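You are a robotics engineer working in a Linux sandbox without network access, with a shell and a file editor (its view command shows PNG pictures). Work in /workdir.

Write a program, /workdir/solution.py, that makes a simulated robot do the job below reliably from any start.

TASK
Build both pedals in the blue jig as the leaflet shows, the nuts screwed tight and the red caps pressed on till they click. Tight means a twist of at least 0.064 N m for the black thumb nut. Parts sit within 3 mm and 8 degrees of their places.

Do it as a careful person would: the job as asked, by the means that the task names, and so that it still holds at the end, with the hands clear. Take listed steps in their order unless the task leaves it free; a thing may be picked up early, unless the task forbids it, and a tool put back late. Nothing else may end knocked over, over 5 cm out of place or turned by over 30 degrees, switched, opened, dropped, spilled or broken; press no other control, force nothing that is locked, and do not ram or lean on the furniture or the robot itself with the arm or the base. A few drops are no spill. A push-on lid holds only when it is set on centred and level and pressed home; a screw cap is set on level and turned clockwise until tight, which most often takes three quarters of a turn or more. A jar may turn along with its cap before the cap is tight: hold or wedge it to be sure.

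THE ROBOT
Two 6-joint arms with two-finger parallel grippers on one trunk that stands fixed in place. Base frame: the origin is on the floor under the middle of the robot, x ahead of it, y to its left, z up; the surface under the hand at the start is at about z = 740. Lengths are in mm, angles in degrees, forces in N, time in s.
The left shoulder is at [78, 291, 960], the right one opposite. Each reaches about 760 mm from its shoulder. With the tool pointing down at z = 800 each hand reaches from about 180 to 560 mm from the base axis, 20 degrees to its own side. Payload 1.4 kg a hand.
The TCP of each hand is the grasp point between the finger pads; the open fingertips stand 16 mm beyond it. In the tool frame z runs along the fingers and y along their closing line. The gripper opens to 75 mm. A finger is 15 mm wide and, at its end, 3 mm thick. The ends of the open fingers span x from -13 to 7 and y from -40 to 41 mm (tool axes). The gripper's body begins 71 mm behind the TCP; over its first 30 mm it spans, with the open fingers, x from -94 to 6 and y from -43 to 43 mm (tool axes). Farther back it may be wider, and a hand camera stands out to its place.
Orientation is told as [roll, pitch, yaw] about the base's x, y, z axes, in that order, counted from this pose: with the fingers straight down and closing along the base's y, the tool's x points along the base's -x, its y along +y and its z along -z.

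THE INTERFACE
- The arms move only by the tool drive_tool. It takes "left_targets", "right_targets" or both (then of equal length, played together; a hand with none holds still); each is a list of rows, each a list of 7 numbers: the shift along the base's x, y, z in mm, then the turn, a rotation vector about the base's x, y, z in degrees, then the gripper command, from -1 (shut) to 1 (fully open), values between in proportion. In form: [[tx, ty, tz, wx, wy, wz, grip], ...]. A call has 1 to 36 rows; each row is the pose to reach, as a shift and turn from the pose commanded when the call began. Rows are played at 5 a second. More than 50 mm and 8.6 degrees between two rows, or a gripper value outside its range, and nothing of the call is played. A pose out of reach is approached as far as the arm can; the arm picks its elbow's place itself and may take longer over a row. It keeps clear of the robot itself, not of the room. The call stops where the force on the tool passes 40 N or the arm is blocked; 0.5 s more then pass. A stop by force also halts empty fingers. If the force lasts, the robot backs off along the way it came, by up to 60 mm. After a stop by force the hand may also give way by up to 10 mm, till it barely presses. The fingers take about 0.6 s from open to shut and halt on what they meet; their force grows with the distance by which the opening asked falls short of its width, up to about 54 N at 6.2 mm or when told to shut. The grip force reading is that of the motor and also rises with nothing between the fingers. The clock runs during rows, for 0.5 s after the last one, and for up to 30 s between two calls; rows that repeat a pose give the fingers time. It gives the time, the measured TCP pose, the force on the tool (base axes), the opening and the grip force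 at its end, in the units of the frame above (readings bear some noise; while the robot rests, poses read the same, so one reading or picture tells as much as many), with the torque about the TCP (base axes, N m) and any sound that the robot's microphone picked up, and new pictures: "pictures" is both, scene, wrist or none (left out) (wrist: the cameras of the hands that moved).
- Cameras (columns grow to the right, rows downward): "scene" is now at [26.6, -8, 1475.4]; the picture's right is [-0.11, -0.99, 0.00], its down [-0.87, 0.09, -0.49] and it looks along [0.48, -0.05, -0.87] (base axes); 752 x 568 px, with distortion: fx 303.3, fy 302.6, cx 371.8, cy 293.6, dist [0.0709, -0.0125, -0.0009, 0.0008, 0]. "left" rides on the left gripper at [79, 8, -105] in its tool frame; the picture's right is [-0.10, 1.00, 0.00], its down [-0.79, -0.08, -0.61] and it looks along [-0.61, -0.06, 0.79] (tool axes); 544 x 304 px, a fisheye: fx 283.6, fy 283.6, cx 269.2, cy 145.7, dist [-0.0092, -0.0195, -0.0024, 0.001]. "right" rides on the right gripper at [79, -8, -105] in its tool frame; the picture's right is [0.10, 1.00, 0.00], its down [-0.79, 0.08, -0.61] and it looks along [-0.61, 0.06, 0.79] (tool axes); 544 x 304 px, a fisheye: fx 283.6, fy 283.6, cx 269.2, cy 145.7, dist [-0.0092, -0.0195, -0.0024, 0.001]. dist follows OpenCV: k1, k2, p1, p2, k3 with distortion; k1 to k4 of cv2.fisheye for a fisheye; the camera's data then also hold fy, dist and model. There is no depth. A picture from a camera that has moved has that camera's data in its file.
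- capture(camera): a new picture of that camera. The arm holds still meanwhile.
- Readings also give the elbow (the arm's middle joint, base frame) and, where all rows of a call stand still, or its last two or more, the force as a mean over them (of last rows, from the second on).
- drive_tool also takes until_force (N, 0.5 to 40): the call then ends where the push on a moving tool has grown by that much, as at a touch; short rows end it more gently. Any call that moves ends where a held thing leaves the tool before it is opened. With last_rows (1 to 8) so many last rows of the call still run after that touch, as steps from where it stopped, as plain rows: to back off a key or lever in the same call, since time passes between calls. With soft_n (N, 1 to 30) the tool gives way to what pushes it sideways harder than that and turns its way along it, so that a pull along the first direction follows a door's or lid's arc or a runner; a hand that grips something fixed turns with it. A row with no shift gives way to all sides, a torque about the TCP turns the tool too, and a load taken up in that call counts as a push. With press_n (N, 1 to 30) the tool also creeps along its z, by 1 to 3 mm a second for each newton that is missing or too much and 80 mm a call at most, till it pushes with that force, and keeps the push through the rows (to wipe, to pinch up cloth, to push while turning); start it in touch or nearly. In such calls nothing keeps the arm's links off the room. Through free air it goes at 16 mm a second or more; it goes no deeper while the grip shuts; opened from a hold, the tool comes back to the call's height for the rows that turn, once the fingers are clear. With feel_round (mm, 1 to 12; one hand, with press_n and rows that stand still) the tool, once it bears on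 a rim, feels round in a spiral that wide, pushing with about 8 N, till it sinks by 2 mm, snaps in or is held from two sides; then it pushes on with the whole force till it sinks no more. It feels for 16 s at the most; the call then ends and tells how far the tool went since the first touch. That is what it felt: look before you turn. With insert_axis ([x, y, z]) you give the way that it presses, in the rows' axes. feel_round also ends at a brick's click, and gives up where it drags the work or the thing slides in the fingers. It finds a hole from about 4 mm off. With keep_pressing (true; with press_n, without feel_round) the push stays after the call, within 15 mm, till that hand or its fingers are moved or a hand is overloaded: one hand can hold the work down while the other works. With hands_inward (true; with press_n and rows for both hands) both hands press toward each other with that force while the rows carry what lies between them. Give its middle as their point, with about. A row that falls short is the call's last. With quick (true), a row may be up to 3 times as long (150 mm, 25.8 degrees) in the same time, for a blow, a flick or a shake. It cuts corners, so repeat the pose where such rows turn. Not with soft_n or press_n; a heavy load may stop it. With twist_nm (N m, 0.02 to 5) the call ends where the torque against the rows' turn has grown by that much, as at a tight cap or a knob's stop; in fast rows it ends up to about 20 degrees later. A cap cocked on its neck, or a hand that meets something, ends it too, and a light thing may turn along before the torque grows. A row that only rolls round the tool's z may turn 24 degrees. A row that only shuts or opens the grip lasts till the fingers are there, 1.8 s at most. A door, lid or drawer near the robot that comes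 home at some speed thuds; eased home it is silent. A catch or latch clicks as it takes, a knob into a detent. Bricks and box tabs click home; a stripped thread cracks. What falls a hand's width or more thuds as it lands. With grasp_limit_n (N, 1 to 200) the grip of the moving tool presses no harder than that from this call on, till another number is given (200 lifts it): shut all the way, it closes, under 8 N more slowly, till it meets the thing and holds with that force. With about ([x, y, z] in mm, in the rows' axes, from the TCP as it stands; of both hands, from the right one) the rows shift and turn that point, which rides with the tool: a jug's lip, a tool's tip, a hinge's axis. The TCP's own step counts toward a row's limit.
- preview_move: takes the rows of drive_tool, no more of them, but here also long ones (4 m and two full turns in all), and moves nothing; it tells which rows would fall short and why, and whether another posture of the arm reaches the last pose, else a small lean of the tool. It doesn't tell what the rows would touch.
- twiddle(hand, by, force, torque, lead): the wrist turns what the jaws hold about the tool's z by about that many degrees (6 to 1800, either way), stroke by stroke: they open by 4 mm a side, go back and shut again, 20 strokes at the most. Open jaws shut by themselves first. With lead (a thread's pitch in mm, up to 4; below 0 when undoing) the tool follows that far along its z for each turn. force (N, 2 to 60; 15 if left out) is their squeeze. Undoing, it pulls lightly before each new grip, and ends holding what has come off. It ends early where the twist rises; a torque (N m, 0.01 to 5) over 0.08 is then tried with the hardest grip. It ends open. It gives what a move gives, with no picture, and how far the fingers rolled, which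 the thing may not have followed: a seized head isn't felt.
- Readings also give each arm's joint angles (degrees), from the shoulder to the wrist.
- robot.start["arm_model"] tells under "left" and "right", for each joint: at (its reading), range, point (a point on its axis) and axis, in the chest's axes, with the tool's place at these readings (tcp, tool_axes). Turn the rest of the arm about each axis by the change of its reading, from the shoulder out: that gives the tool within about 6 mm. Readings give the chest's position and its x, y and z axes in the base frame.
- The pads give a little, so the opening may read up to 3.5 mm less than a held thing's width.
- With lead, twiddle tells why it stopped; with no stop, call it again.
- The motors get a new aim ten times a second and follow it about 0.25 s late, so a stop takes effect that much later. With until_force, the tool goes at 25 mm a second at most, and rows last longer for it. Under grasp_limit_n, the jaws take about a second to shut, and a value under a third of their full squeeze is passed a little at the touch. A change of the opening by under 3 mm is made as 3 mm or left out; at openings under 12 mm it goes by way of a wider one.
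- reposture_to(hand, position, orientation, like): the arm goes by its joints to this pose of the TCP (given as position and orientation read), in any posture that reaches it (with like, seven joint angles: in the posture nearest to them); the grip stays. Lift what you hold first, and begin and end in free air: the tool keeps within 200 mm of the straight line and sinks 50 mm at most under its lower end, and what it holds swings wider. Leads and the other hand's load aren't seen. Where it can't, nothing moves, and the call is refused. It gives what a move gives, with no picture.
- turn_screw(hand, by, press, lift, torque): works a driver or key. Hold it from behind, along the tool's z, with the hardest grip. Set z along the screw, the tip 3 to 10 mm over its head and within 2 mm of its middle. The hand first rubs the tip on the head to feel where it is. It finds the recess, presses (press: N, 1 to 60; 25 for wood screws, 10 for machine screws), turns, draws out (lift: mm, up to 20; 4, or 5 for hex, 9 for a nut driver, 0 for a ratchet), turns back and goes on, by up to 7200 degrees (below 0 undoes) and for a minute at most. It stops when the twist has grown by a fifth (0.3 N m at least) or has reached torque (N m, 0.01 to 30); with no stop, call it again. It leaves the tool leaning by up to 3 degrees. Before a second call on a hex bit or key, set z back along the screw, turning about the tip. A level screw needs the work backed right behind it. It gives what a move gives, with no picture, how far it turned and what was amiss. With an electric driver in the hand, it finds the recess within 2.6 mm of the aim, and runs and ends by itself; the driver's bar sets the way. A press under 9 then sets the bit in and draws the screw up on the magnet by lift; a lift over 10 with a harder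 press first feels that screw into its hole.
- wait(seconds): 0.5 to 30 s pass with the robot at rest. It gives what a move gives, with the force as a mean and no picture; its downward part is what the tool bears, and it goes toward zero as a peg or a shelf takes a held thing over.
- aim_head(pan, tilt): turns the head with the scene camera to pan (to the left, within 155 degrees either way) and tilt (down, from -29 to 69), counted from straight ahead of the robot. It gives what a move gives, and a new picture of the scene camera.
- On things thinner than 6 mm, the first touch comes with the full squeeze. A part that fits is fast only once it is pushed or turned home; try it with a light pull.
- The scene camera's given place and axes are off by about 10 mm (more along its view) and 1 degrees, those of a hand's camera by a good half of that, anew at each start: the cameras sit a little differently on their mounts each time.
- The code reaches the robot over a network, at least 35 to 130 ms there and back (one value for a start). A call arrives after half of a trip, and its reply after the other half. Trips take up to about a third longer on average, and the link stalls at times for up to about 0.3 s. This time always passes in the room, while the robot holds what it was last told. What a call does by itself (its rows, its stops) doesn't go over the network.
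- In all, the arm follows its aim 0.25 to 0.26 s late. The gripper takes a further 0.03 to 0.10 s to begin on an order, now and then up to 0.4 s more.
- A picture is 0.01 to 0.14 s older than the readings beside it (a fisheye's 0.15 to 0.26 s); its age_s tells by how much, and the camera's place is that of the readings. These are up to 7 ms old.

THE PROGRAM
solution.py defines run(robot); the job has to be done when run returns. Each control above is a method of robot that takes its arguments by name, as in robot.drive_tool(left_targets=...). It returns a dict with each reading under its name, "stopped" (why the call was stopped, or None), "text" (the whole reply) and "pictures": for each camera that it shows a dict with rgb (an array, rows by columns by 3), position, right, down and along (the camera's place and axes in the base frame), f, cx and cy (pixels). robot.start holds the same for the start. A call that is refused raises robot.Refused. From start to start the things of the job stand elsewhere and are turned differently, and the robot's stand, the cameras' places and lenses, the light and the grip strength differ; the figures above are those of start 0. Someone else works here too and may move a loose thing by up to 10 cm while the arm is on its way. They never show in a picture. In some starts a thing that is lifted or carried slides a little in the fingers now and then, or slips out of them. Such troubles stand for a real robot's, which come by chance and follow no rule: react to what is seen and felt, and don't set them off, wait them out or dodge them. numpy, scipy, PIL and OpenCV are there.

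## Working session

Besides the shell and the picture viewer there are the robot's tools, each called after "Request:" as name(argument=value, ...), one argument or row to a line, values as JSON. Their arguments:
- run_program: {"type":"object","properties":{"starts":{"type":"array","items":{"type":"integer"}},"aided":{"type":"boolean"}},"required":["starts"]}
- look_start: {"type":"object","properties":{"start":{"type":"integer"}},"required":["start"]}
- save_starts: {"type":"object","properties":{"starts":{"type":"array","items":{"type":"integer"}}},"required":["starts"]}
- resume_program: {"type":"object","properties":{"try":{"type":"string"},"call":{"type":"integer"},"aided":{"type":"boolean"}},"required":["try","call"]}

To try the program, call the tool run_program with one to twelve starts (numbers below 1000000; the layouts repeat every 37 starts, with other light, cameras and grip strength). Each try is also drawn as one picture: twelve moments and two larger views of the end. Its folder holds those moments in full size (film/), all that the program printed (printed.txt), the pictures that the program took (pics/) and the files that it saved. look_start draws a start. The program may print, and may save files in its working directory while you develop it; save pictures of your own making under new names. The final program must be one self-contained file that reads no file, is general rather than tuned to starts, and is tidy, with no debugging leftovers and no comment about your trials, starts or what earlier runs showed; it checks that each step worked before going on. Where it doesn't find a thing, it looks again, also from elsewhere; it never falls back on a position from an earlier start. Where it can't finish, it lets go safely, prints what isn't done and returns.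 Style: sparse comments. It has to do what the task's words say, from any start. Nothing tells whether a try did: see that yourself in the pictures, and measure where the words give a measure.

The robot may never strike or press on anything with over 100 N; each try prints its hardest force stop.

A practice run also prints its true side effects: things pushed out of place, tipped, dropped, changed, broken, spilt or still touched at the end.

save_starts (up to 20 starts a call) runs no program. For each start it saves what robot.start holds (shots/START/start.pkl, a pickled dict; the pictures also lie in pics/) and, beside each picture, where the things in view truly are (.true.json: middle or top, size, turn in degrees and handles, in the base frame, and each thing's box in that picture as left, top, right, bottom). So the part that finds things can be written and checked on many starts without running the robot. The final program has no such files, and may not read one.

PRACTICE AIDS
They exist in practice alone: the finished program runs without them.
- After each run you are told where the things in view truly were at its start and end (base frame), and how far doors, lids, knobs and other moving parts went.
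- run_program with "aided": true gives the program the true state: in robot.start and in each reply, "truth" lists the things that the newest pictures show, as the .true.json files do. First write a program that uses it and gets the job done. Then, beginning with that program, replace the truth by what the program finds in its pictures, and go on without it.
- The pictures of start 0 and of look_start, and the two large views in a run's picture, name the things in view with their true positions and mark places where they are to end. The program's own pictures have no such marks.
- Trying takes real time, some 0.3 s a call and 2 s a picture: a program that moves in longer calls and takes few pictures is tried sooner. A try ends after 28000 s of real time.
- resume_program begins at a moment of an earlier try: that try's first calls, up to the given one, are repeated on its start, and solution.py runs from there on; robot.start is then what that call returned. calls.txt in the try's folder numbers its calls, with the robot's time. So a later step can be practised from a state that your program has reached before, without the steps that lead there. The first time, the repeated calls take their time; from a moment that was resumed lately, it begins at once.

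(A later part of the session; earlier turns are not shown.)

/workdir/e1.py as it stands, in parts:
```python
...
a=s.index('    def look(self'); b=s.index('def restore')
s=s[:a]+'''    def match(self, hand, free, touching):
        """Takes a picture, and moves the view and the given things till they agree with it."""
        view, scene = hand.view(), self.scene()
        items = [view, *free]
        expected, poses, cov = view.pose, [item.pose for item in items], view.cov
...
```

View /workdir/pics/b.png

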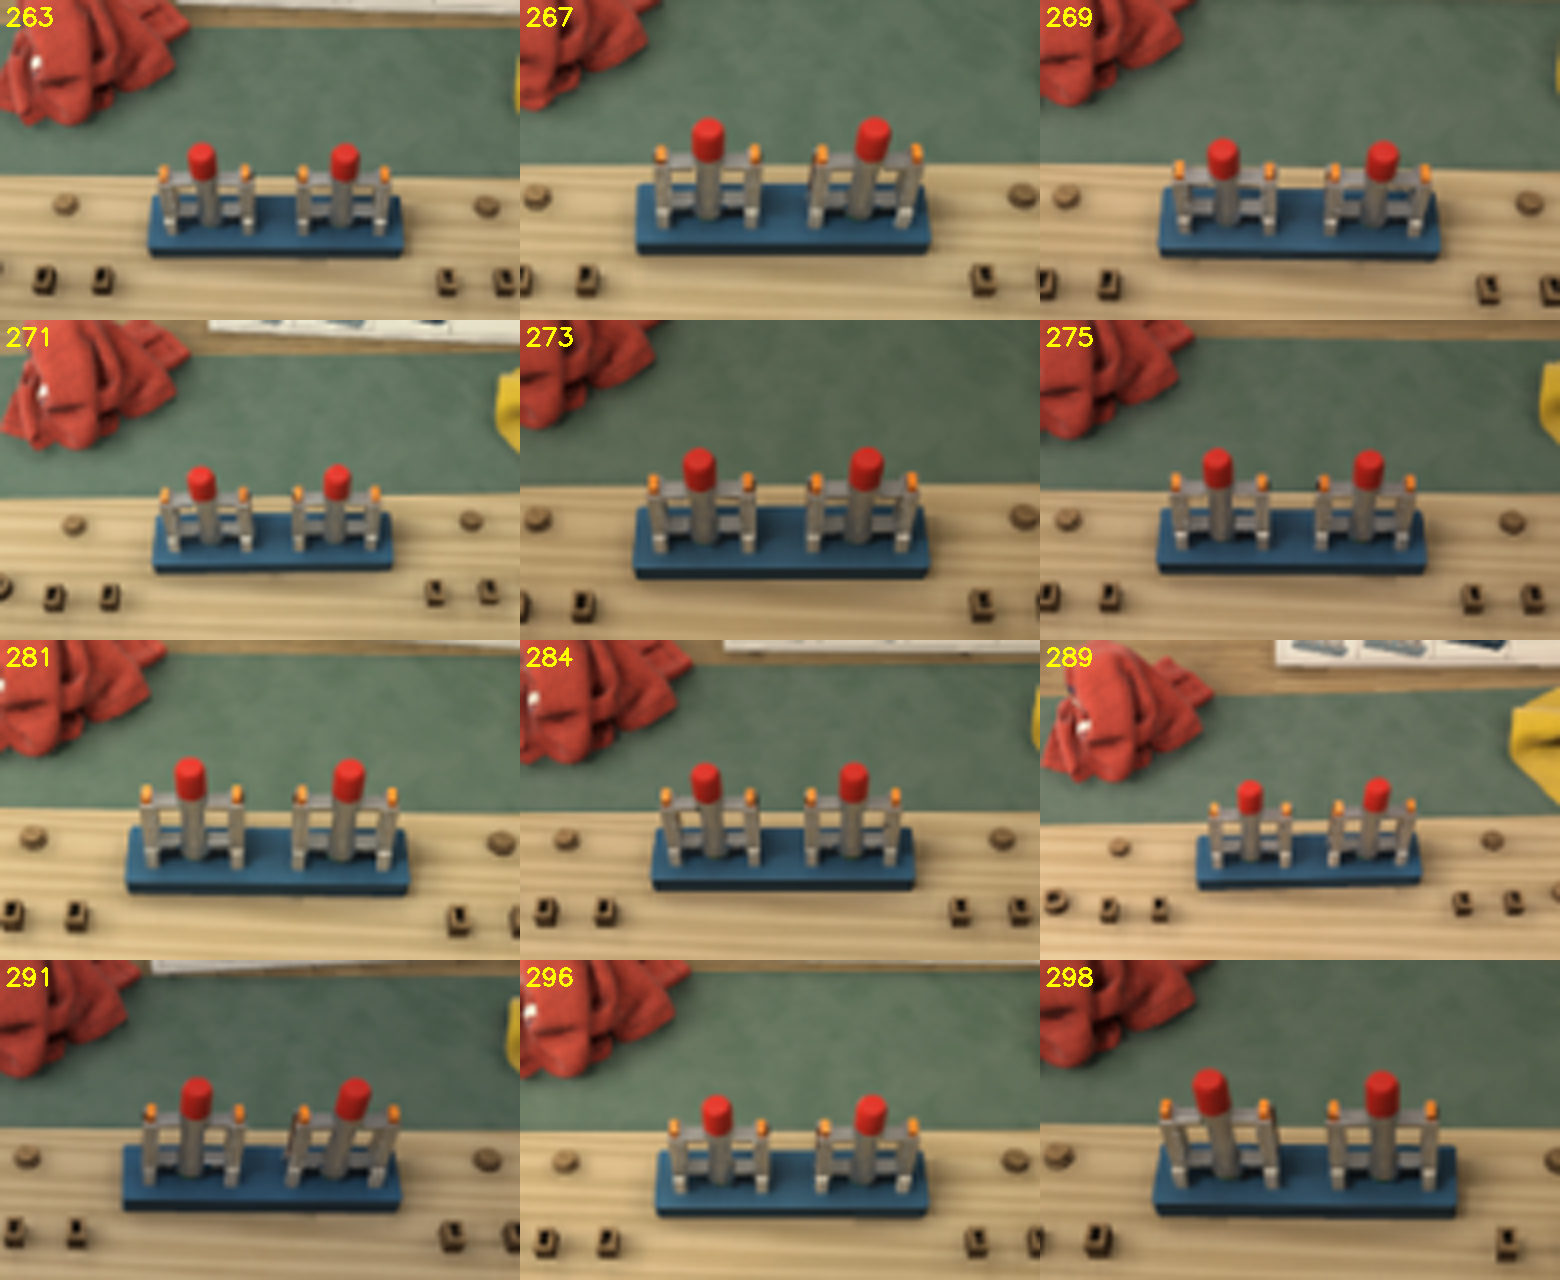

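View /workdir/pics/a.png

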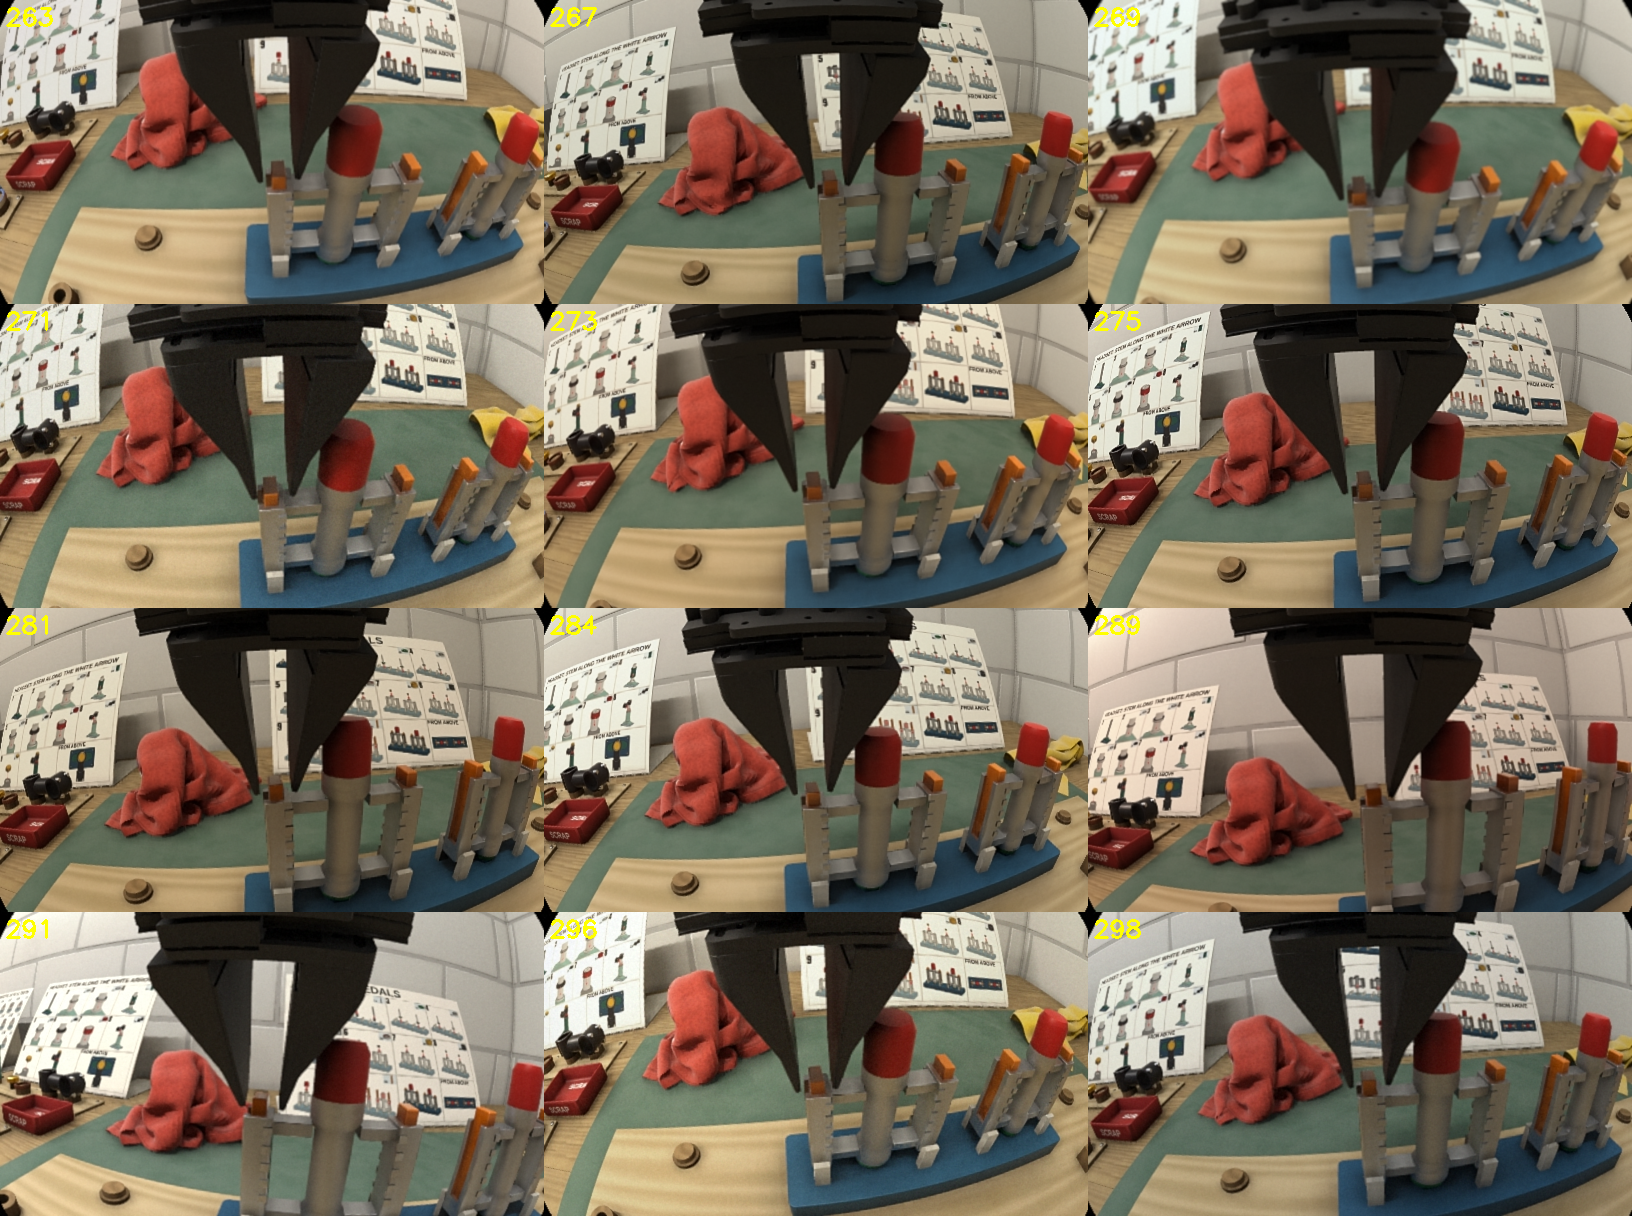

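Request:
run_program(
  starts=[301,307,313,315,319,320,327,331,332,311,329,305],
)

```text
start 301: the program ran to its end; ended at 1260 s after 620 calls; force stops 0; side effects: none; picture: runs/033_start301/film.png
truly, at the start (base frame, mm): pedal spindle middle [385.0, 205.0, 814.0], turned -90.0 degrees; green shaft seal middle [282.0, 80.0, 764.0], turned -90.0 degrees; large pedal bearing middle [282.0, -30.0, 765.0], turned -90.0 degrees; pedal body middle [444.0, 199.0, 792.0], turned -126.0 degrees; small pedal bearing middle [282.0, 135.0, 765.0], turned -90.0 degrees; brass bush middle [282.0, 25.0, 766.0], turned -90.0 degrees; amber reflector middle [370.0, 90.0, 782.0], turned -90.0 degrees; amber reflector middle [370.0, 145.0, 782.0], turned -90.0 degrees; pedal spindle middle [385.0, -355.0, 814.0], turned -90.0 degrees; green shaft seal middle [282.0, -230.0, 764.0], turned -90.0 degrees; large pedal bearing middle [282.0, -120.0, 765.0], turned -90.0 degrees; pedal body middle [522.0, -105.0, 780.0], turned -85.0 degrees; small pedal bearing middle [282.0, -285.0, 765.0], turned -90.0 degrees; brass bush middle [282.0, -175.0, 766.0], turned -90.0 degrees; amber reflector middle [370.0, -240.0, 782.0], turned -90.0 degrees; amber reflector middle [370.0, -295.0, 782.0], turned -90.0 degrees
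truly, at the end (base frame, mm): pedal body middle [432.0, -11.0, 820.0], turned 90.0 degrees; amber reflector middle [432.0, -48.0, 824.0], turned -91.0 degrees; amber reflector middle [432.0, 26.0, 824.0], turned -90.0 degrees; pedal spindle middle [432.0, -139.0, 816.0], turned -92.0 degrees; green shaft seal middle [432.0, -139.0, 778.0], turned -17.0 degrees; pedal body middle [432.0, -139.0, 820.0], turned -90.0 degrees; amber reflector middle [432.0, -102.0, 824.0], turned -90.0 degrees; amber reflector middle [432.0, -176.0, 824.0], turned -89.0 degrees; red dust cap middle [432.0, -11.0, 870.0], turned -100.0 degrees; red dust cap middle [432.0, -139.0, 870.0], turned 83.0 degrees; folded red jersey middle [355.0, -575.0, 771.0], turned -89.0 degrees; folded red jersey middle [365.0, -571.0, 750.0], turned -91.0 degrees; new bearing middle [488.0, 413.0, 762.0], turned -90.0 degrees; scrap tin middle [575.0, 375.0, 754.0], turned -90.0 degrees; pedal parts board middle [370.0, -75.0, 755.0], turned -90.0 degrees; pedal jig middle [432.0, -75.0, 773.0], turned -90.0 degrees
Both pedals are built.

start 307: the program ran to its end; ended at 1669 s after 830 calls; force stops 0; side effects: none; picture: runs/033_start307/film.png
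truly, at the start (base frame, mm): pedal spindle middle [485.0, 305.0, 814.0], turned -90.0 degrees; green shaft seal middle [382.0, 180.0, 764.0], turned -90.0 degrees; large pedal bearing middle [382.0, 70.0, 765.0], turned -90.0 degrees; pedal body middle [663.0, 45.0, 753.0], turned 86.0 degrees; small pedal bearing middle [382.0, 235.0, 765.0], turned -90.0 degrees; brass bush middle [382.0, 125.0, 766.0], turned -90.0 degrees; amber reflector middle [470.0, 190.0, 782.0], turned -90.0 degrees; amber reflector middle [470.0, 245.0, 782.0], turned -90.0 degrees; pedal spindle middle [485.0, -255.0, 814.0], turned -90.0 degrees; green shaft seal middle [382.0, -130.0, 764.0], turned -90.0 degrees; large pedal bearing middle [382.0, -20.0, 765.0], turned -90.0 degrees; pedal body middle [402.0, -306.0, 780.0], turned 180.0 degrees; small pedal bearing middle [382.0, -185.0, 765.0], turned -90.0 degrees; brass bush middle [382.0, -75.0, 766.0], turned -90.0 degrees; amber reflector middle [470.0, -140.0, 782.0], turned -90.0 degrees; amber reflector middle [470.0, -195.0, 782.0], turned -90.0 degrees
truly, at the end (base frame, mm): green shaft seal middle [533.0, 89.0, 778.0], turned -108.0 degrees; pedal body middle [533.0, 89.0, 820.0], turned 91.0 degrees; amber reflector middle [534.0, 52.0, 824.0], turned -89.0 degrees; amber reflector middle [532.0, 126.0, 824.0], turned -90.0 degrees; pedal spindle middle [533.0, -39.0, 816.0], turned -91.0 degrees; green shaft seal middle [533.0, -39.0, 778.0], turned -106.0 degrees; pedal body middle [533.0, -39.0, 820.0], turned -89.0 degrees; amber reflector middle [533.0, -2.0, 824.0], turned -89.0 degrees; amber reflector middle [533.0, -76.0, 824.0], turned -89.0 degrees; red dust cap middle [533.0, 89.0, 870.0], turned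 7.0 degrees; red dust cap middle [533.0, -39.0, 870.0], turned -156.0 degrees; folded red jersey middle [455.0, -475.0, 771.0], turned -89.0 degrees; folded red jersey middle [465.0, -471.0, 750.0], turned -91.0 degrees; new bearing middle [588.0, 513.0, 762.0], turned -90.0 degrees
Both pedals are built.

start 313: the program ran to its end; ended at 1431 s after 716 calls; force stops 0; side effects: none; picture: runs/033_start313/film.png
truly, at the start (base frame, mm): pedal spindle middle [385.0, 205.0, 814.0], turned -90.0 degrees; green shaft seal middle [282.0, 80.0, 764.0], turned -90.0 degrees; large pedal bearing middle [282.0, -30.0, 765.0], turned -90.0 degrees; pedal body middle [457.0, 190.0, 792.0], turned 41.0 degrees; small pedal bearing middle [282.0, 135.0, 765.0], turned -90.0 degrees; brass bush middle [282.0, 25.0, 766.0], turned -90.0 degrees; amber reflector middle [370.0, 90.0, 782.0], turned -90.0 degrees; amber reflector middle [370.0, 145.0, 782.0], turned -90.0 degrees; pedal spindle middle [385.0, -355.0, 814.0], turned -90.0 degrees; green shaft seal middle [282.0, -230.0, 764.0], turned -90.0 degrees; large pedal bearing middle [282.0, -120.0, 765.0], turned -90.0 degrees; pedal body middle [552.0, -247.0, 756.0], turned 125.0 degrees; small pedal bearing middle [282.0, -285.0, 765.0], turned -90.0 degrees; brass bush middle [282.0, -175.0, 766.0], turned -90.0 degrees; amber reflector middle [370.0, -240.0, 782.0], turned -90.0 degrees; amber reflector middle [370.0, -295.0, 782.0], turned -90.0 degrees
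truly, at the end (base frame, mm): pedal body middle [432.0, -11.0, 820.0], turned -89.0 degrees; amber reflector middle [433.0, -48.0, 824.0], turned -90.0 degrees; amber reflector middle [432.0, 26.0, 824.0], turned -88.0 degrees; pedal spindle middle [432.0, -139.0, 816.0], turned -90.0 degrees; green shaft seal middle [433.0, -139.0, 778.0], turned -16.0 degrees; pedal body middle [432.0, -139.0, 820.0], turned -90.0 degrees; amber reflector middle [432.0, -102.0, 824.0], turned -89.0 degrees; amber reflector middle [432.0, -176.0, 824.0], turned -90.0 degrees; red dust cap middle [432.0, -11.0, 870.0], turned 18.0 degrees; red dust cap middle [432.0, -139.0, 870.0], turned -46.0 degrees; folded red jersey middle [355.0, -575.0, 771.0], turned -89.0 degrees; folded red jersey middle [365.0, -571.0, 750.0], turned -91.0 degrees; new bearing middle [488.0, 413.0, 762.0], turned -90.0 degrees; scrap tin middle [575.0, 375.0, 754.0], turned -90.0 degrees; pedal parts board middle [370.0, -75.0, 755.0], turned -90.0 degrees; pedal jig middle [432.0, -75.0, 773.0], turned -90.0 degrees
Trying again: the cap did not reach its seat
Both pedals are built.

start 315: the program ran to its end; ended at 1379 s after 713 calls; force stops 0; side effects: none; picture: runs/033_start315/film.png
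truly, at the start (base frame, mm): pedal spindle middle [485.0, 305.0, 814.0], turned -90.0 degrees; green shaft seal middle [382.0, 180.0, 764.0], turned -90.0 degrees; large pedal bearing middle [382.0, 70.0, 765.0], turned -90.0 degrees; pedal body middle [597.0, 175.0, 792.0], turned 90.0 degrees; small pedal bearing middle [382.0, 235.0, 765.0], turned -90.0 degrees; brass bush middle [382.0, 125.0, 766.0], turned -90.0 degrees; amber reflector middle [470.0, 190.0, 782.0], turned -90.0 degrees; amber reflector middle [470.0, 245.0, 782.0], turned -90.0 degrees; pedal spindle middle [485.0, -255.0, 814.0], turned -90.0 degrees; green shaft seal middle [382.0, -130.0, 764.0], turned -90.0 degrees; large pedal bearing middle [382.0, -20.0, 765.0], turned -90.0 degrees; pedal body middle [437.0, -14.0, 792.0], turned -109.0 degrees; small pedal bearing middle [382.0, -185.0, 765.0], turned -90.0 degrees; brass bush middle [382.0, -75.0, 766.0], turned -90.0 degrees; amber reflector middle [470.0, -140.0, 782.0], turned -90.0 degrees; amber reflector middle [470.0, -195.0, 782.0], turned -90.0 degrees
truly, at the end (base frame, mm): green shaft seal middle [533.0, 89.0, 778.0], turned -166.0 degrees; pedal body middle [533.0, 89.0, 820.0], turned 90.0 degrees; amber reflector middle [533.0, 52.0, 824.0], turned -89.0 degrees; amber reflector middle [532.0, 127.0, 824.0], turned -89.0 degrees; pedal spindle middle [532.0, -39.0, 816.0], turned -92.0 degrees; green shaft seal middle [532.0, -39.0, 778.0], turned -106.0 degrees; pedal body middle [532.0, -39.0, 820.0], turned -90.0 degrees; amber reflector middle [532.0, -2.0, 824.0], turned -90.0 degrees; amber reflector middle [533.0, -76.0, 824.0], turned -88.0 degrees; red dust cap middle [533.0, 89.0, 870.0], turned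 -55.0 degrees; red dust cap middle [532.0, -39.0, 870.0], turned 156.0 degrees; folded red jersey middle [455.0, -475.0, 771.0], turned -89.0 degrees; folded red jersey middle [465.0, -471.0, 750.0], turned -91.0 degrees; new bearing middle [588.0, 513.0, 762.0], turned -90.0 degrees
Both pedals are built.

start 319: the program ran to its end; ended at 1455 s after 712 calls; force stops 0; side effects: none; picture: runs/033_start319/film.png
truly, at the start (base frame, mm): pedal spindle middle [385.0, 155.0, 814.0], turned -90.0 degrees; green shaft seal middle [282.0, 30.0, 764.0], turned -90.0 degrees; large pedal bearing middle [282.0, -80.0, 765.0], turned -90.0 degrees; pedal body middle [552.0, -36.0, 753.0], turned 70.0 degrees; small pedal bearing middle [282.0, 85.0, 765.0], turned -90.0 degrees; brass bush middle [282.0, -25.0, 766.0], turned -90.0 degrees; amber reflector middle [370.0, 40.0, 782.0], turned -90.0 degrees; amber reflector middle [370.0, 95.0, 782.0], turned -90.0 degrees; pedal spindle middle [385.0, -405.0, 814.0], turned -90.0 degrees; green shaft seal middle [282.0, -280.0, 764.0], turned -90.0 degrees; large pedal bearing middle [282.0, -170.0, 765.0], turned -90.0 degrees; pedal body middle [463.0, -415.0, 792.0], turned -156.0 degrees; small pedal bearing middle [282.0, -335.0, 765.0], turned -90.0 degrees; brass bush middle [282.0, -225.0, 766.0], turned -90.0 degrees; amber reflector middle [370.0, -290.0, 782.0], turned -90.0 degrees; amber reflector middle [370.0, -345.0, 782.0], turned -90.0 degrees
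truly, at the end (base frame, mm): pedal body middle [433.0, -61.0, 820.0], turned 90.0 degrees; amber reflector middle [432.0, -98.0, 824.0], turned -91.0 degrees; amber reflector middle [433.0, -24.0, 824.0], turned -91.0 degrees; pedal body middle [433.0, -189.0, 820.0], turned -90.0 degrees; small pedal bearing middle [433.0, -189.0, 857.0], turned 148.0 degrees; brass bush middle [433.0, -189.0, 864.0], turned 148.0 degrees; amber reflector middle [433.0, -152.0, 824.0], turned -90.0 degrees; amber reflector middle [433.0, -226.0, 824.0], turned -90.0 degrees; red dust cap middle [433.0, -61.0, 870.0], turned -82.0 degrees; black thumb nut middle [433.0, -189.0, 874.0], turned -21.0 degrees; red dust cap middle [432.0, -189.0, 871.0], turned 149.0 degrees; new bearing middle [488.0, 363.0, 762.0], turned -90.0 degrees; folded red jersey middle [355.0, -625.0, 771.0], turned -89.0 degrees; folded red jersey middle [365.0, -621.0, 750.0], turned -91.0 degrees; pedal parts board middle [370.0, -125.0, 755.0], turned -90.0 degrees; pedal jig middle [433.0, -125.0, 773.0], turned -90.0 degrees
Both pedals are built.

start 320: the program ran to its end; ended at 1400 s after 676 calls; force stops 0; side effects: none; picture: runs/033_start320/film.png
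truly, at the start (base frame, mm): pedal spindle middle [485.0, 305.0, 814.0], turned -90.0 degrees; green shaft seal middle [382.0, 180.0, 764.0], turned -90.0 degrees; large pedal bearing middle [382.0, 70.0, 765.0], turned -90.0 degrees; pedal body middle [623.0, 252.0, 783.0], turned -170.0 degrees; small pedal bearing middle [382.0, 235.0, 765.0], turned -90.0 degrees; brass bush middle [382.0, 125.0, 766.0], turned -90.0 degrees; amber reflector middle [470.0, 190.0, 782.0], turned -90.0 degrees; amber reflector middle [470.0, 245.0, 782.0], turned -90.0 degrees; pedal spindle middle [485.0, -255.0, 814.0], turned -90.0 degrees; green shaft seal middle [382.0, -130.0, 764.0], turned -90.0 degrees; large pedal bearing middle [382.0, -20.0, 765.0], turned -90.0 degrees; pedal body middle [569.0, -232.0, 793.0], turned 120.0 degrees; small pedal bearing middle [382.0, -185.0, 765.0], turned -90.0 degrees; brass bush middle [382.0, -75.0, 766.0], turned -90.0 degrees; amber reflector middle [470.0, -140.0, 782.0], turned -90.0 degrees; amber reflector middle [470.0, -195.0, 782.0], turned -90.0 degrees
truly, at the end (base frame, mm): green shaft seal middle [533.0, 89.0, 778.0], turned -106.0 degrees; pedal body middle [533.0, 89.0, 820.0], turned 90.0 degrees; amber reflector middle [532.0, 52.0, 824.0], turned -89.0 degrees; amber reflector middle [532.0, 126.0, 824.0], turned -89.0 degrees; pedal spindle middle [532.0, -39.0, 816.0], turned -92.0 degrees; green shaft seal middle [532.0, -39.0, 778.0], turned -105.0 degrees; pedal body middle [532.0, -39.0, 820.0], turned 90.0 degrees; amber reflector middle [532.0, -2.0, 824.0], turned -91.0 degrees; amber reflector middle [532.0, -76.0, 824.0], turned -90.0 degrees; red dust cap middle [533.0, 89.0, 870.0],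 turned -147.0 degrees; red dust cap middle [532.0, -39.0, 870.0], turned -105.0 degrees; folded red jersey middle [455.0, -475.0, 771.0], turned -89.0 degrees; folded red jersey middle [465.0, -471.0, 750.0], turned -91.0 degrees; new bearing middle [588.0, 513.0, 762.0], turned -90.0 degrees
Both pedals are built.

start 327: the program ran to its end; ended at 1507 s after 745 calls; force stops 0; side effects: none; picture: runs/033_start327/film.png
truly, at the start (base frame, mm): pedal spindle middle [535.0, 205.0, 814.0], turned -90.0 degrees; green shaft seal middle [432.0, 80.0, 764.0], turned -90.0 degrees; large pedal bearing middle [432.0, -30.0, 765.0], turned -90.0 degrees; pedal body middle [620.0, 235.0, 792.0], turned 115.0 degrees; small pedal bearing middle [432.0, 135.0, 765.0], turned -90.0 degrees; brass bush middle [432.0, 25.0, 766.0], turned -90.0 degrees; amber reflector middle [520.0, 90.0, 782.0], turned -90.0 degrees; amber reflector middle [520.0, 145.0, 782.0], turned -90.0 degrees; pedal spindle middle [535.0, -355.0, 814.0], turned -90.0 degrees; green shaft seal middle [432.0, -230.0, 764.0], turned -90.0 degrees; large pedal bearing middle [432.0, -120.0, 765.0], turned -90.0 degrees; pedal body middle [615.0, -362.0, 792.0], turned -58.0 degrees; small pedal bearing middle [432.0, -285.0, 765.0], turned -90.0 degrees; brass bush middle [432.0, -175.0, 766.0], turned -90.0 degrees; amber reflector middle [520.0, -240.0, 782.0], turned -90.0 degrees; amber reflector middle [520.0, -295.0, 782.0], turned -90.0 degrees
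truly, at the end (base frame, mm): pedal spindle middle [582.0, -11.0, 816.0], turned -151.0 degrees; green shaft seal middle [582.0, -11.0, 778.0], turned -108.0 degrees; pedal body middle [582.0, -11.0, 820.0], turned 90.0 degrees; amber reflector middle [582.0, -48.0, 824.0], turned -90.0 degrees; amber reflector middle [582.0, 26.0, 824.0], turned -90.0 degrees; pedal spindle middle [582.0, -139.0, 816.0], turned -92.0 degrees; green shaft seal middle [583.0, -139.0, 778.0], turned -105.0 degrees; pedal body middle [582.0, -138.0, 820.0], turned -90.0 degrees; amber reflector middle [582.0, -101.0, 824.0], turned -88.0 degrees; amber reflector middle [583.0, -176.0, 824.0], turned -90.0 degrees; red dust cap middle [582.0, -11.0, 870.0], turned 152.0 degrees; red dust cap middle [582.0, -138.0, 870.0], turned 23.0 degrees; folded red jersey middle [505.0, -575.0, 771.0], turned -89.0 degrees; folded red jersey middle [515.0, -571.0, 750.0], turned -91.0 degrees; new bearing middle [638.0, 413.0, 762.0], turned -90.0 degrees
Both pedals are built.

start 331: the program ran to its end; ended at 1532 s after 727 calls; force stops 0; side effects: none; picture: runs/033_start331/film.png
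truly, at the start (base frame, mm): pedal spindle middle [485.0, 355.0, 814.0], turned -90.0 degrees; green shaft seal middle [382.0, 230.0, 764.0], turned -90.0 degrees; large pedal bearing middle [382.0, 120.0, 765.0], turned -90.0 degrees; pedal body middle [593.0, 299.0, 792.0], turned -101.0 degrees; small pedal bearing middle [382.0, 285.0, 765.0], turned -90.0 degrees; brass bush middle [382.0, 175.0, 766.0], turned -90.0 degrees; amber reflector middle [470.0, 240.0, 782.0], turned -90.0 degrees; amber reflector middle [470.0, 295.0, 782.0], turned -90.0 degrees; pedal spindle middle [485.0, -205.0, 814.0], turned -90.0 degrees; green shaft seal middle [382.0, -80.0, 764.0], turned -90.0 degrees; large pedal bearing middle [382.0, 30.0, 765.0], turned -90.0 degrees; pedal body middle [529.0, -129.0, 792.0], turned 47.0 degrees; small pedal bearing middle [382.0, -135.0, 765.0], turned -90.0 degrees; brass bush middle [382.0, -25.0, 766.0], turned -90.0 degrees; amber reflector middle [470.0, -90.0, 782.0], turned -90.0 degrees; amber reflector middle [470.0, -145.0, 782.0], turned -90.0 degrees
truly, at the end (base frame, mm): pedal body middle [532.0, 139.0, 820.0], turned -90.0 degrees; amber reflector middle [532.0, 102.0, 824.0], turned -90.0 degrees; amber reflector middle [532.0, 176.0, 824.0], turned -90.0 degrees; pedal spindle middle [532.0, 11.0, 816.0], turned -91.0 degrees; green shaft seal middle [533.0, 11.0, 778.0], turned -78.0 degrees; pedal body middle [532.0, 11.0, 820.0], turned 91.0 degrees; amber reflector middle [532.0, 48.0, 824.0], turned -90.0 degrees; amber reflector middle [533.0, -26.0, 824.0], turned -89.0 degrees; red dust cap middle [532.0, 139.0, 870.0], turned 179.0 degrees; red dust cap middle [533.0, 11.0, 870.0], turned -44.0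 degrees; folded red jersey middle [455.0, -425.0, 771.0], turned -89.0 degrees; folded red jersey middle [465.0, -421.0, 750.0], turned -91.0 degrees; new bearing middle [588.0, 563.0, 762.0], turned -90.0 degrees
Trying again: the cap did not reach its seat
Both pedals are built.

start 332: the program ran to its end; ended at 1346 s after 655 calls; force stops 0; side effects: none; picture: runs/033_start332/film.png
truly, at the start (base frame, mm): pedal spindle middle [485.0, 155.0, 814.0], turned -90.0 degrees; green shaft seal middle [382.0, 30.0, 764.0], turned -90.0 degrees; large pedal bearing middle [382.0, -80.0, 765.0], turned -90.0 degrees; pedal body middle [439.0, -35.0, 792.0], turned -102.0 degrees; small pedal bearing middle [382.0, 85.0, 765.0], turned -90.0 degrees; brass bush middle [382.0, -25.0, 766.0], turned -90.0 degrees; amber reflector middle [470.0, 40.0, 782.0], turned -90.0 degrees; amber reflector middle [470.0, 95.0, 782.0], turned -90.0 degrees; pedal spindle middle [485.0, -405.0, 814.0], turned -90.0 degrees; green shaft seal middle [382.0, -280.0, 764.0], turned -90.0 degrees; large pedal bearing middle [382.0, -170.0, 765.0], turned -90.0 degrees; pedal body middle [458.0, -170.0, 792.0], turned 83.0 degrees; small pedal bearing middle [382.0, -335.0, 765.0], turned -90.0 degrees; brass bush middle [382.0, -225.0, 766.0], turned -90.0 degrees; amber reflector middle [470.0, -290.0, 782.0], turned -90.0 degrees; amber reflector middle [470.0, -345.0, 782.0], turned -90.0 degrees
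truly, at the end (base frame, mm): green shaft seal middle [532.0, -61.0, 778.0], turned -109.0 degrees; pedal body middle [532.0, -61.0, 820.0], turned -90.0 degrees; amber reflector middle [532.0, -98.0, 824.0], turned -90.0 degrees; amber reflector middle [532.0, -24.0, 824.0], turned -90.0 degrees; pedal body middle [532.0, -189.0, 820.0], turned 90.0 degrees; brass bush middle [532.0, -189.0, 864.0], turned -77.0 degrees; amber reflector middle [533.0, -152.0, 824.0], turned -90.0 degrees; amber reflector middle [532.0, -226.0, 824.0], turned -92.0 degrees; red dust cap middle [532.0, -61.0, 870.0], turned 36.0 degrees; black thumb nut middle [532.0, -189.0, 874.0], turned -20.0 degrees; red dust cap middle [532.0, -189.0, 870.0], turned 63.0 degrees; folded red jersey middle [455.0, -625.0, 771.0], turned -89.0 degrees; folded red jersey middle [465.0, -621.0, 750.0], turned -91.0 degrees; new bearing middle [588.0, 363.0, 762.0], turned -90.0 degrees; pedal parts board middle [470.0, -125.0, 755.0], turned -90.0 degrees; pedal jig middle [532.0, -125.0, 773.0], turned -90.0 degrees
Both pedals are built.

start 311: the program ran to its end; ended at 1882 s after 910 calls; force stops 0; side effects: none; picture: runs/033_start311/film.png
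truly, at the start (base frame, mm): pedal spindle middle [535.0, 255.0, 814.0], turned -90.0 degrees; green shaft seal middle [432.0, 130.0, 764.0], turned -90.0 degrees; large pedal bearing middle [432.0, 20.0, 765.0], turned -90.0 degrees; pedal body middle [648.0, 118.0, 766.0], turned -162.0 degrees; small pedal bearing middle [432.0, 185.0, 765.0], turned -90.0 degrees; brass bush middle [432.0, 75.0, 766.0], turned -90.0 degrees; amber reflector middle [520.0, 140.0, 782.0], turned -90.0 degrees; amber reflector middle [520.0, 195.0, 782.0], turned -90.0 degrees; pedal spindle middle [535.0, -305.0, 814.0], turned -90.0 degrees; green shaft seal middle [432.0, -180.0, 764.0], turned -90.0 degrees; large pedal bearing middle [432.0, -70.0, 765.0], turned -90.0 degrees; pedal body middle [578.0, -384.0, 756.0], turned -27.0 degrees; small pedal bearing middle [432.0, -235.0, 765.0], turned -90.0 degrees; brass bush middle [432.0, -125.0, 766.0], turned -90.0 degrees; amber reflector middle [520.0, -190.0, 782.0], turned -90.0 degrees; amber reflector middle [520.0, -245.0, 782.0], turned -90.0 degrees
truly, at the end (base frame, mm): pedal spindle middle [583.0, 39.0, 816.0], turned -151.0 degrees; green shaft seal middle [582.0, 39.0, 778.0], turned -167.0 degrees; pedal body middle [582.0, 39.0, 820.0], turned 90.0 degrees; amber reflector middle [583.0, 2.0, 824.0], turned -90.0 degrees; amber reflector middle [582.0, 76.0, 824.0], turned -90.0 degrees; pedal spindle middle [582.0, -89.0, 816.0], turned -93.0 degrees; green shaft seal middle [582.0, -89.0, 778.0], turned -109.0 degrees; pedal body middle [582.0, -89.0, 820.0], turned 89.0 degrees; amber reflector middle [582.0, -51.0, 824.0], turned -91.0 degrees; amber reflector middle [582.0, -126.0, 824.0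], turned -92.0 degrees; red dust cap middle [582.0, 39.0, 870.0], turned 155.0 degrees; red dust cap middle [582.0, -89.0, 870.0], turned 39.0 degrees; folded red jersey middle [504.0, -526.0, 771.0], turned -89.0 degrees; folded red jersey middle [514.0, -523.0, 750.0], turned -92.0 degrees; new bearing middle [638.0, 463.0, 762.0], turned -90.0 degrees
Both pedals are built.

start 329: the program ran to its end; ended at 1536 s after 784 calls; force stops 0; side effects: none; picture: runs/033_start329/film.png
truly, at the start (base frame, mm): pedal spindle middle [535.0, 255.0, 814.0], turned -90.0 degrees; green shaft seal middle [432.0, 130.0, 764.0], turned -90.0 degrees; large pedal bearing middle [432.0, 20.0, 765.0], turned -90.0 degrees; pedal body middle [615.0, 237.0, 792.0], turned 113.0 degrees; small pedal bearing middle [432.0, 185.0, 765.0], turned -90.0 degrees; brass bush middle [432.0, 75.0, 766.0], turned -90.0 degrees; amber reflector middle [520.0, 140.0, 782.0], turned -90.0 degrees; amber reflector middle [520.0, 195.0, 782.0], turned -90.0 degrees; pedal spindle middle [535.0, -305.0, 814.0], turned -90.0 degrees; green shaft seal middle [432.0, -180.0, 764.0], turned -90.0 degrees; large pedal bearing middle [432.0, -70.0, 765.0], turned -90.0 degrees; pedal body middle [695.0, -189.0, 756.0], turned -46.0 degrees; small pedal bearing middle [432.0, -235.0, 765.0], turned -90.0 degrees; brass bush middle [432.0, -125.0, 766.0], turned -90.0 degrees; amber reflector middle [520.0, -190.0, 782.0], turned -90.0 degrees; amber reflector middle [520.0, -245.0, 782.0], turned -90.0 degrees
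truly, at the end (base frame, mm): pedal spindle middle [582.0, 39.0, 816.0], turned -151.0 degrees; green shaft seal middle [583.0, 39.0, 778.0], turned -165.0 degrees; pedal body middle [582.0, 40.0, 820.0], turned 91.0 degrees; amber reflector middle [583.0, 2.0, 824.0], turned -89.0 degrees; amber reflector middle [582.0, 77.0, 824.0], turned -91.0 degrees; pedal spindle middle [582.0, -89.0, 816.0], turned -92.0 degrees; green shaft seal middle [583.0, -89.0, 778.0], turned -106.0 degrees; pedal body middle [582.0, -89.0, 820.0], turned -89.0 degrees; amber reflector middle [582.0, -52.0, 824.0], turned -89.0 degrees; amber reflector middle [583.0, -126.0, 824.0], turned -88.0 degrees; red dust cap middle [582.0, 40.0, 870.0], turned -157.0 degrees; red dust cap middle [582.0, -89.0, 870.0], turned -171.0 degrees; folded red jersey middle [505.0, -524.0, 771.0], turned -89.0 degrees; folded red jersey middle [515.0, -520.0, 750.0], turned -91.0 degrees; new bearing middle [638.0, 463.0, 762.0], turned -90.0 degrees
Both pedals are built.

start 305: the program ran to its end; ended at 1532 s after 753 calls; force stops 0; side effects: none; picture: runs/033_start305/film.png
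truly, at the start (base frame, mm): pedal spindle middle [485.0, 305.0, 814.0], turned -90.0 degrees; green shaft seal middle [382.0, 180.0, 764.0], turned -90.0 degrees; large pedal bearing middle [382.0, 70.0, 765.0], turned -90.0 degrees; pedal body middle [647.0, 215.0, 756.0], turned -128.0 degrees; small pedal bearing middle [382.0, 235.0, 765.0], turned -90.0 degrees; brass bush middle [382.0, 125.0, 766.0], turned -90.0 degrees; amber reflector middle [470.0, 190.0, 782.0], turned -90.0 degrees; amber reflector middle [470.0, 245.0, 782.0], turned -90.0 degrees; pedal spindle middle [485.0, -255.0, 814.0], turned -90.0 degrees; green shaft seal middle [382.0, -130.0, 764.0], turned -90.0 degrees; large pedal bearing middle [382.0, -20.0, 765.0], turned -90.0 degrees; pedal body middle [556.0, -227.0, 792.0], turned 14.0 degrees; small pedal bearing middle [382.0, -185.0, 765.0], turned -90.0 degrees; brass bush middle [382.0, -75.0, 766.0], turned -90.0 degrees; amber reflector middle [470.0, -140.0, 782.0], turned -90.0 degrees; amber reflector middle [470.0, -195.0, 782.0], turned -90.0 degrees
truly, at the end (base frame, mm): green shaft seal middle [533.0, 89.0, 778.0], turned -109.0 degrees; pedal body middle [533.0, 89.0, 820.0], turned -91.0 degrees; amber reflector middle [532.0, 52.0, 824.0], turned -91.0 degrees; amber reflector middle [533.0, 126.0, 824.0], turned -91.0 degrees; pedal spindle middle [533.0, -39.0, 816.0], turned -92.0 degrees; green shaft seal middle [533.0, -39.0, 778.0], turned -106.0 degrees; pedal body middle [533.0, -39.0, 820.0], turned 90.0 degrees; amber reflector middle [532.0, -2.0, 824.0], turned -89.0 degrees; amber reflector middle [533.0, -76.0, 824.0], turned -89.0 degrees; red dust cap middle [533.0, 89.0, 870.0],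 turned -85.0 degrees; red dust cap middle [533.0, -39.0, 870.0], turned 118.0 degrees; folded red jersey middle [455.0, -475.0, 771.0], turned -89.0 degrees; folded red jersey middle [465.0, -471.0, 750.0], turned -91.0 degrees; new bearing middle [588.0, 513.0, 762.0], turned -90.0 degrees
Both pedals are built.
```

```bash
cd /workdir; cmp solution.py bak/final_r032.py && cmp solution.py runs/033_start305/solution.py && echo same; cat runs/03[23]_start*/printed.txt | sort | uniq -c; python3 - <<'EOF'
import glob,cv2,numpy as np
ims=[]
for d in sorted(glob.glob('runs/033_start*')):
    f=sorted(glob.glob(d+'/pics/*_left.png')+glob.glob(d+'/pics/*_right.png'),key=lambda s:int(s.split('/')[-1].split('_')[0]))
    im=cv2.imread(f[-1])[::-1,::-1].copy()
    cv2.putText(im,d[-3:],(5,25),0,0.8,(0,255,255),2); ims.append(im)
cv2.imwrite('pics/a.png',np.vstack([np.hstack(ims[k:k+3]) for k in range(0,12,3)]))
ims=[]
for d in sorted(glob.glob('runs/033_start*')):
    im=cv2.imread(sorted(glob.glob(d+'/film/11_*.png'))[0]); h=cv2.cvtColor(im,cv2.COLOR_BGR2HSV)
    m=((h[...,0]>95)&(h[...,0]<112)&(h[...,1]>110)).astype(np.uint8); m=cv2.morphologyEx(m,cv2.MORPH_CLOSE,np.ones((7,7)))
    n,l,s,c=cv2.connectedComponentsWithStats(m); k=1+np.argmax(s[1:,2]); x,y=c[k].astype(int)
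    t=cv2.resize(im[y-55:y+25,x-65:x+65],None,fx=4,fy=4,interpolation=cv2.INTER_CUBIC); cv2.putText(t,d[-3:],(5,25),0,0.8,(0,255,255),2); ims.append(t)
cv2.imwrite('pics/b.png',np.vstack([np.hstack(ims[k:k+3]) for k in range(0,12,3)]))
EOF
```

```text
same
     24 Both pedals are built.
      1 Trying again: the body slipped out of the fingers
      4 Trying again: the cap did not reach its seat
      1 Trying again: the small bearing slipped out of the fingers
      1 Trying again: the spindle is not where it was
```

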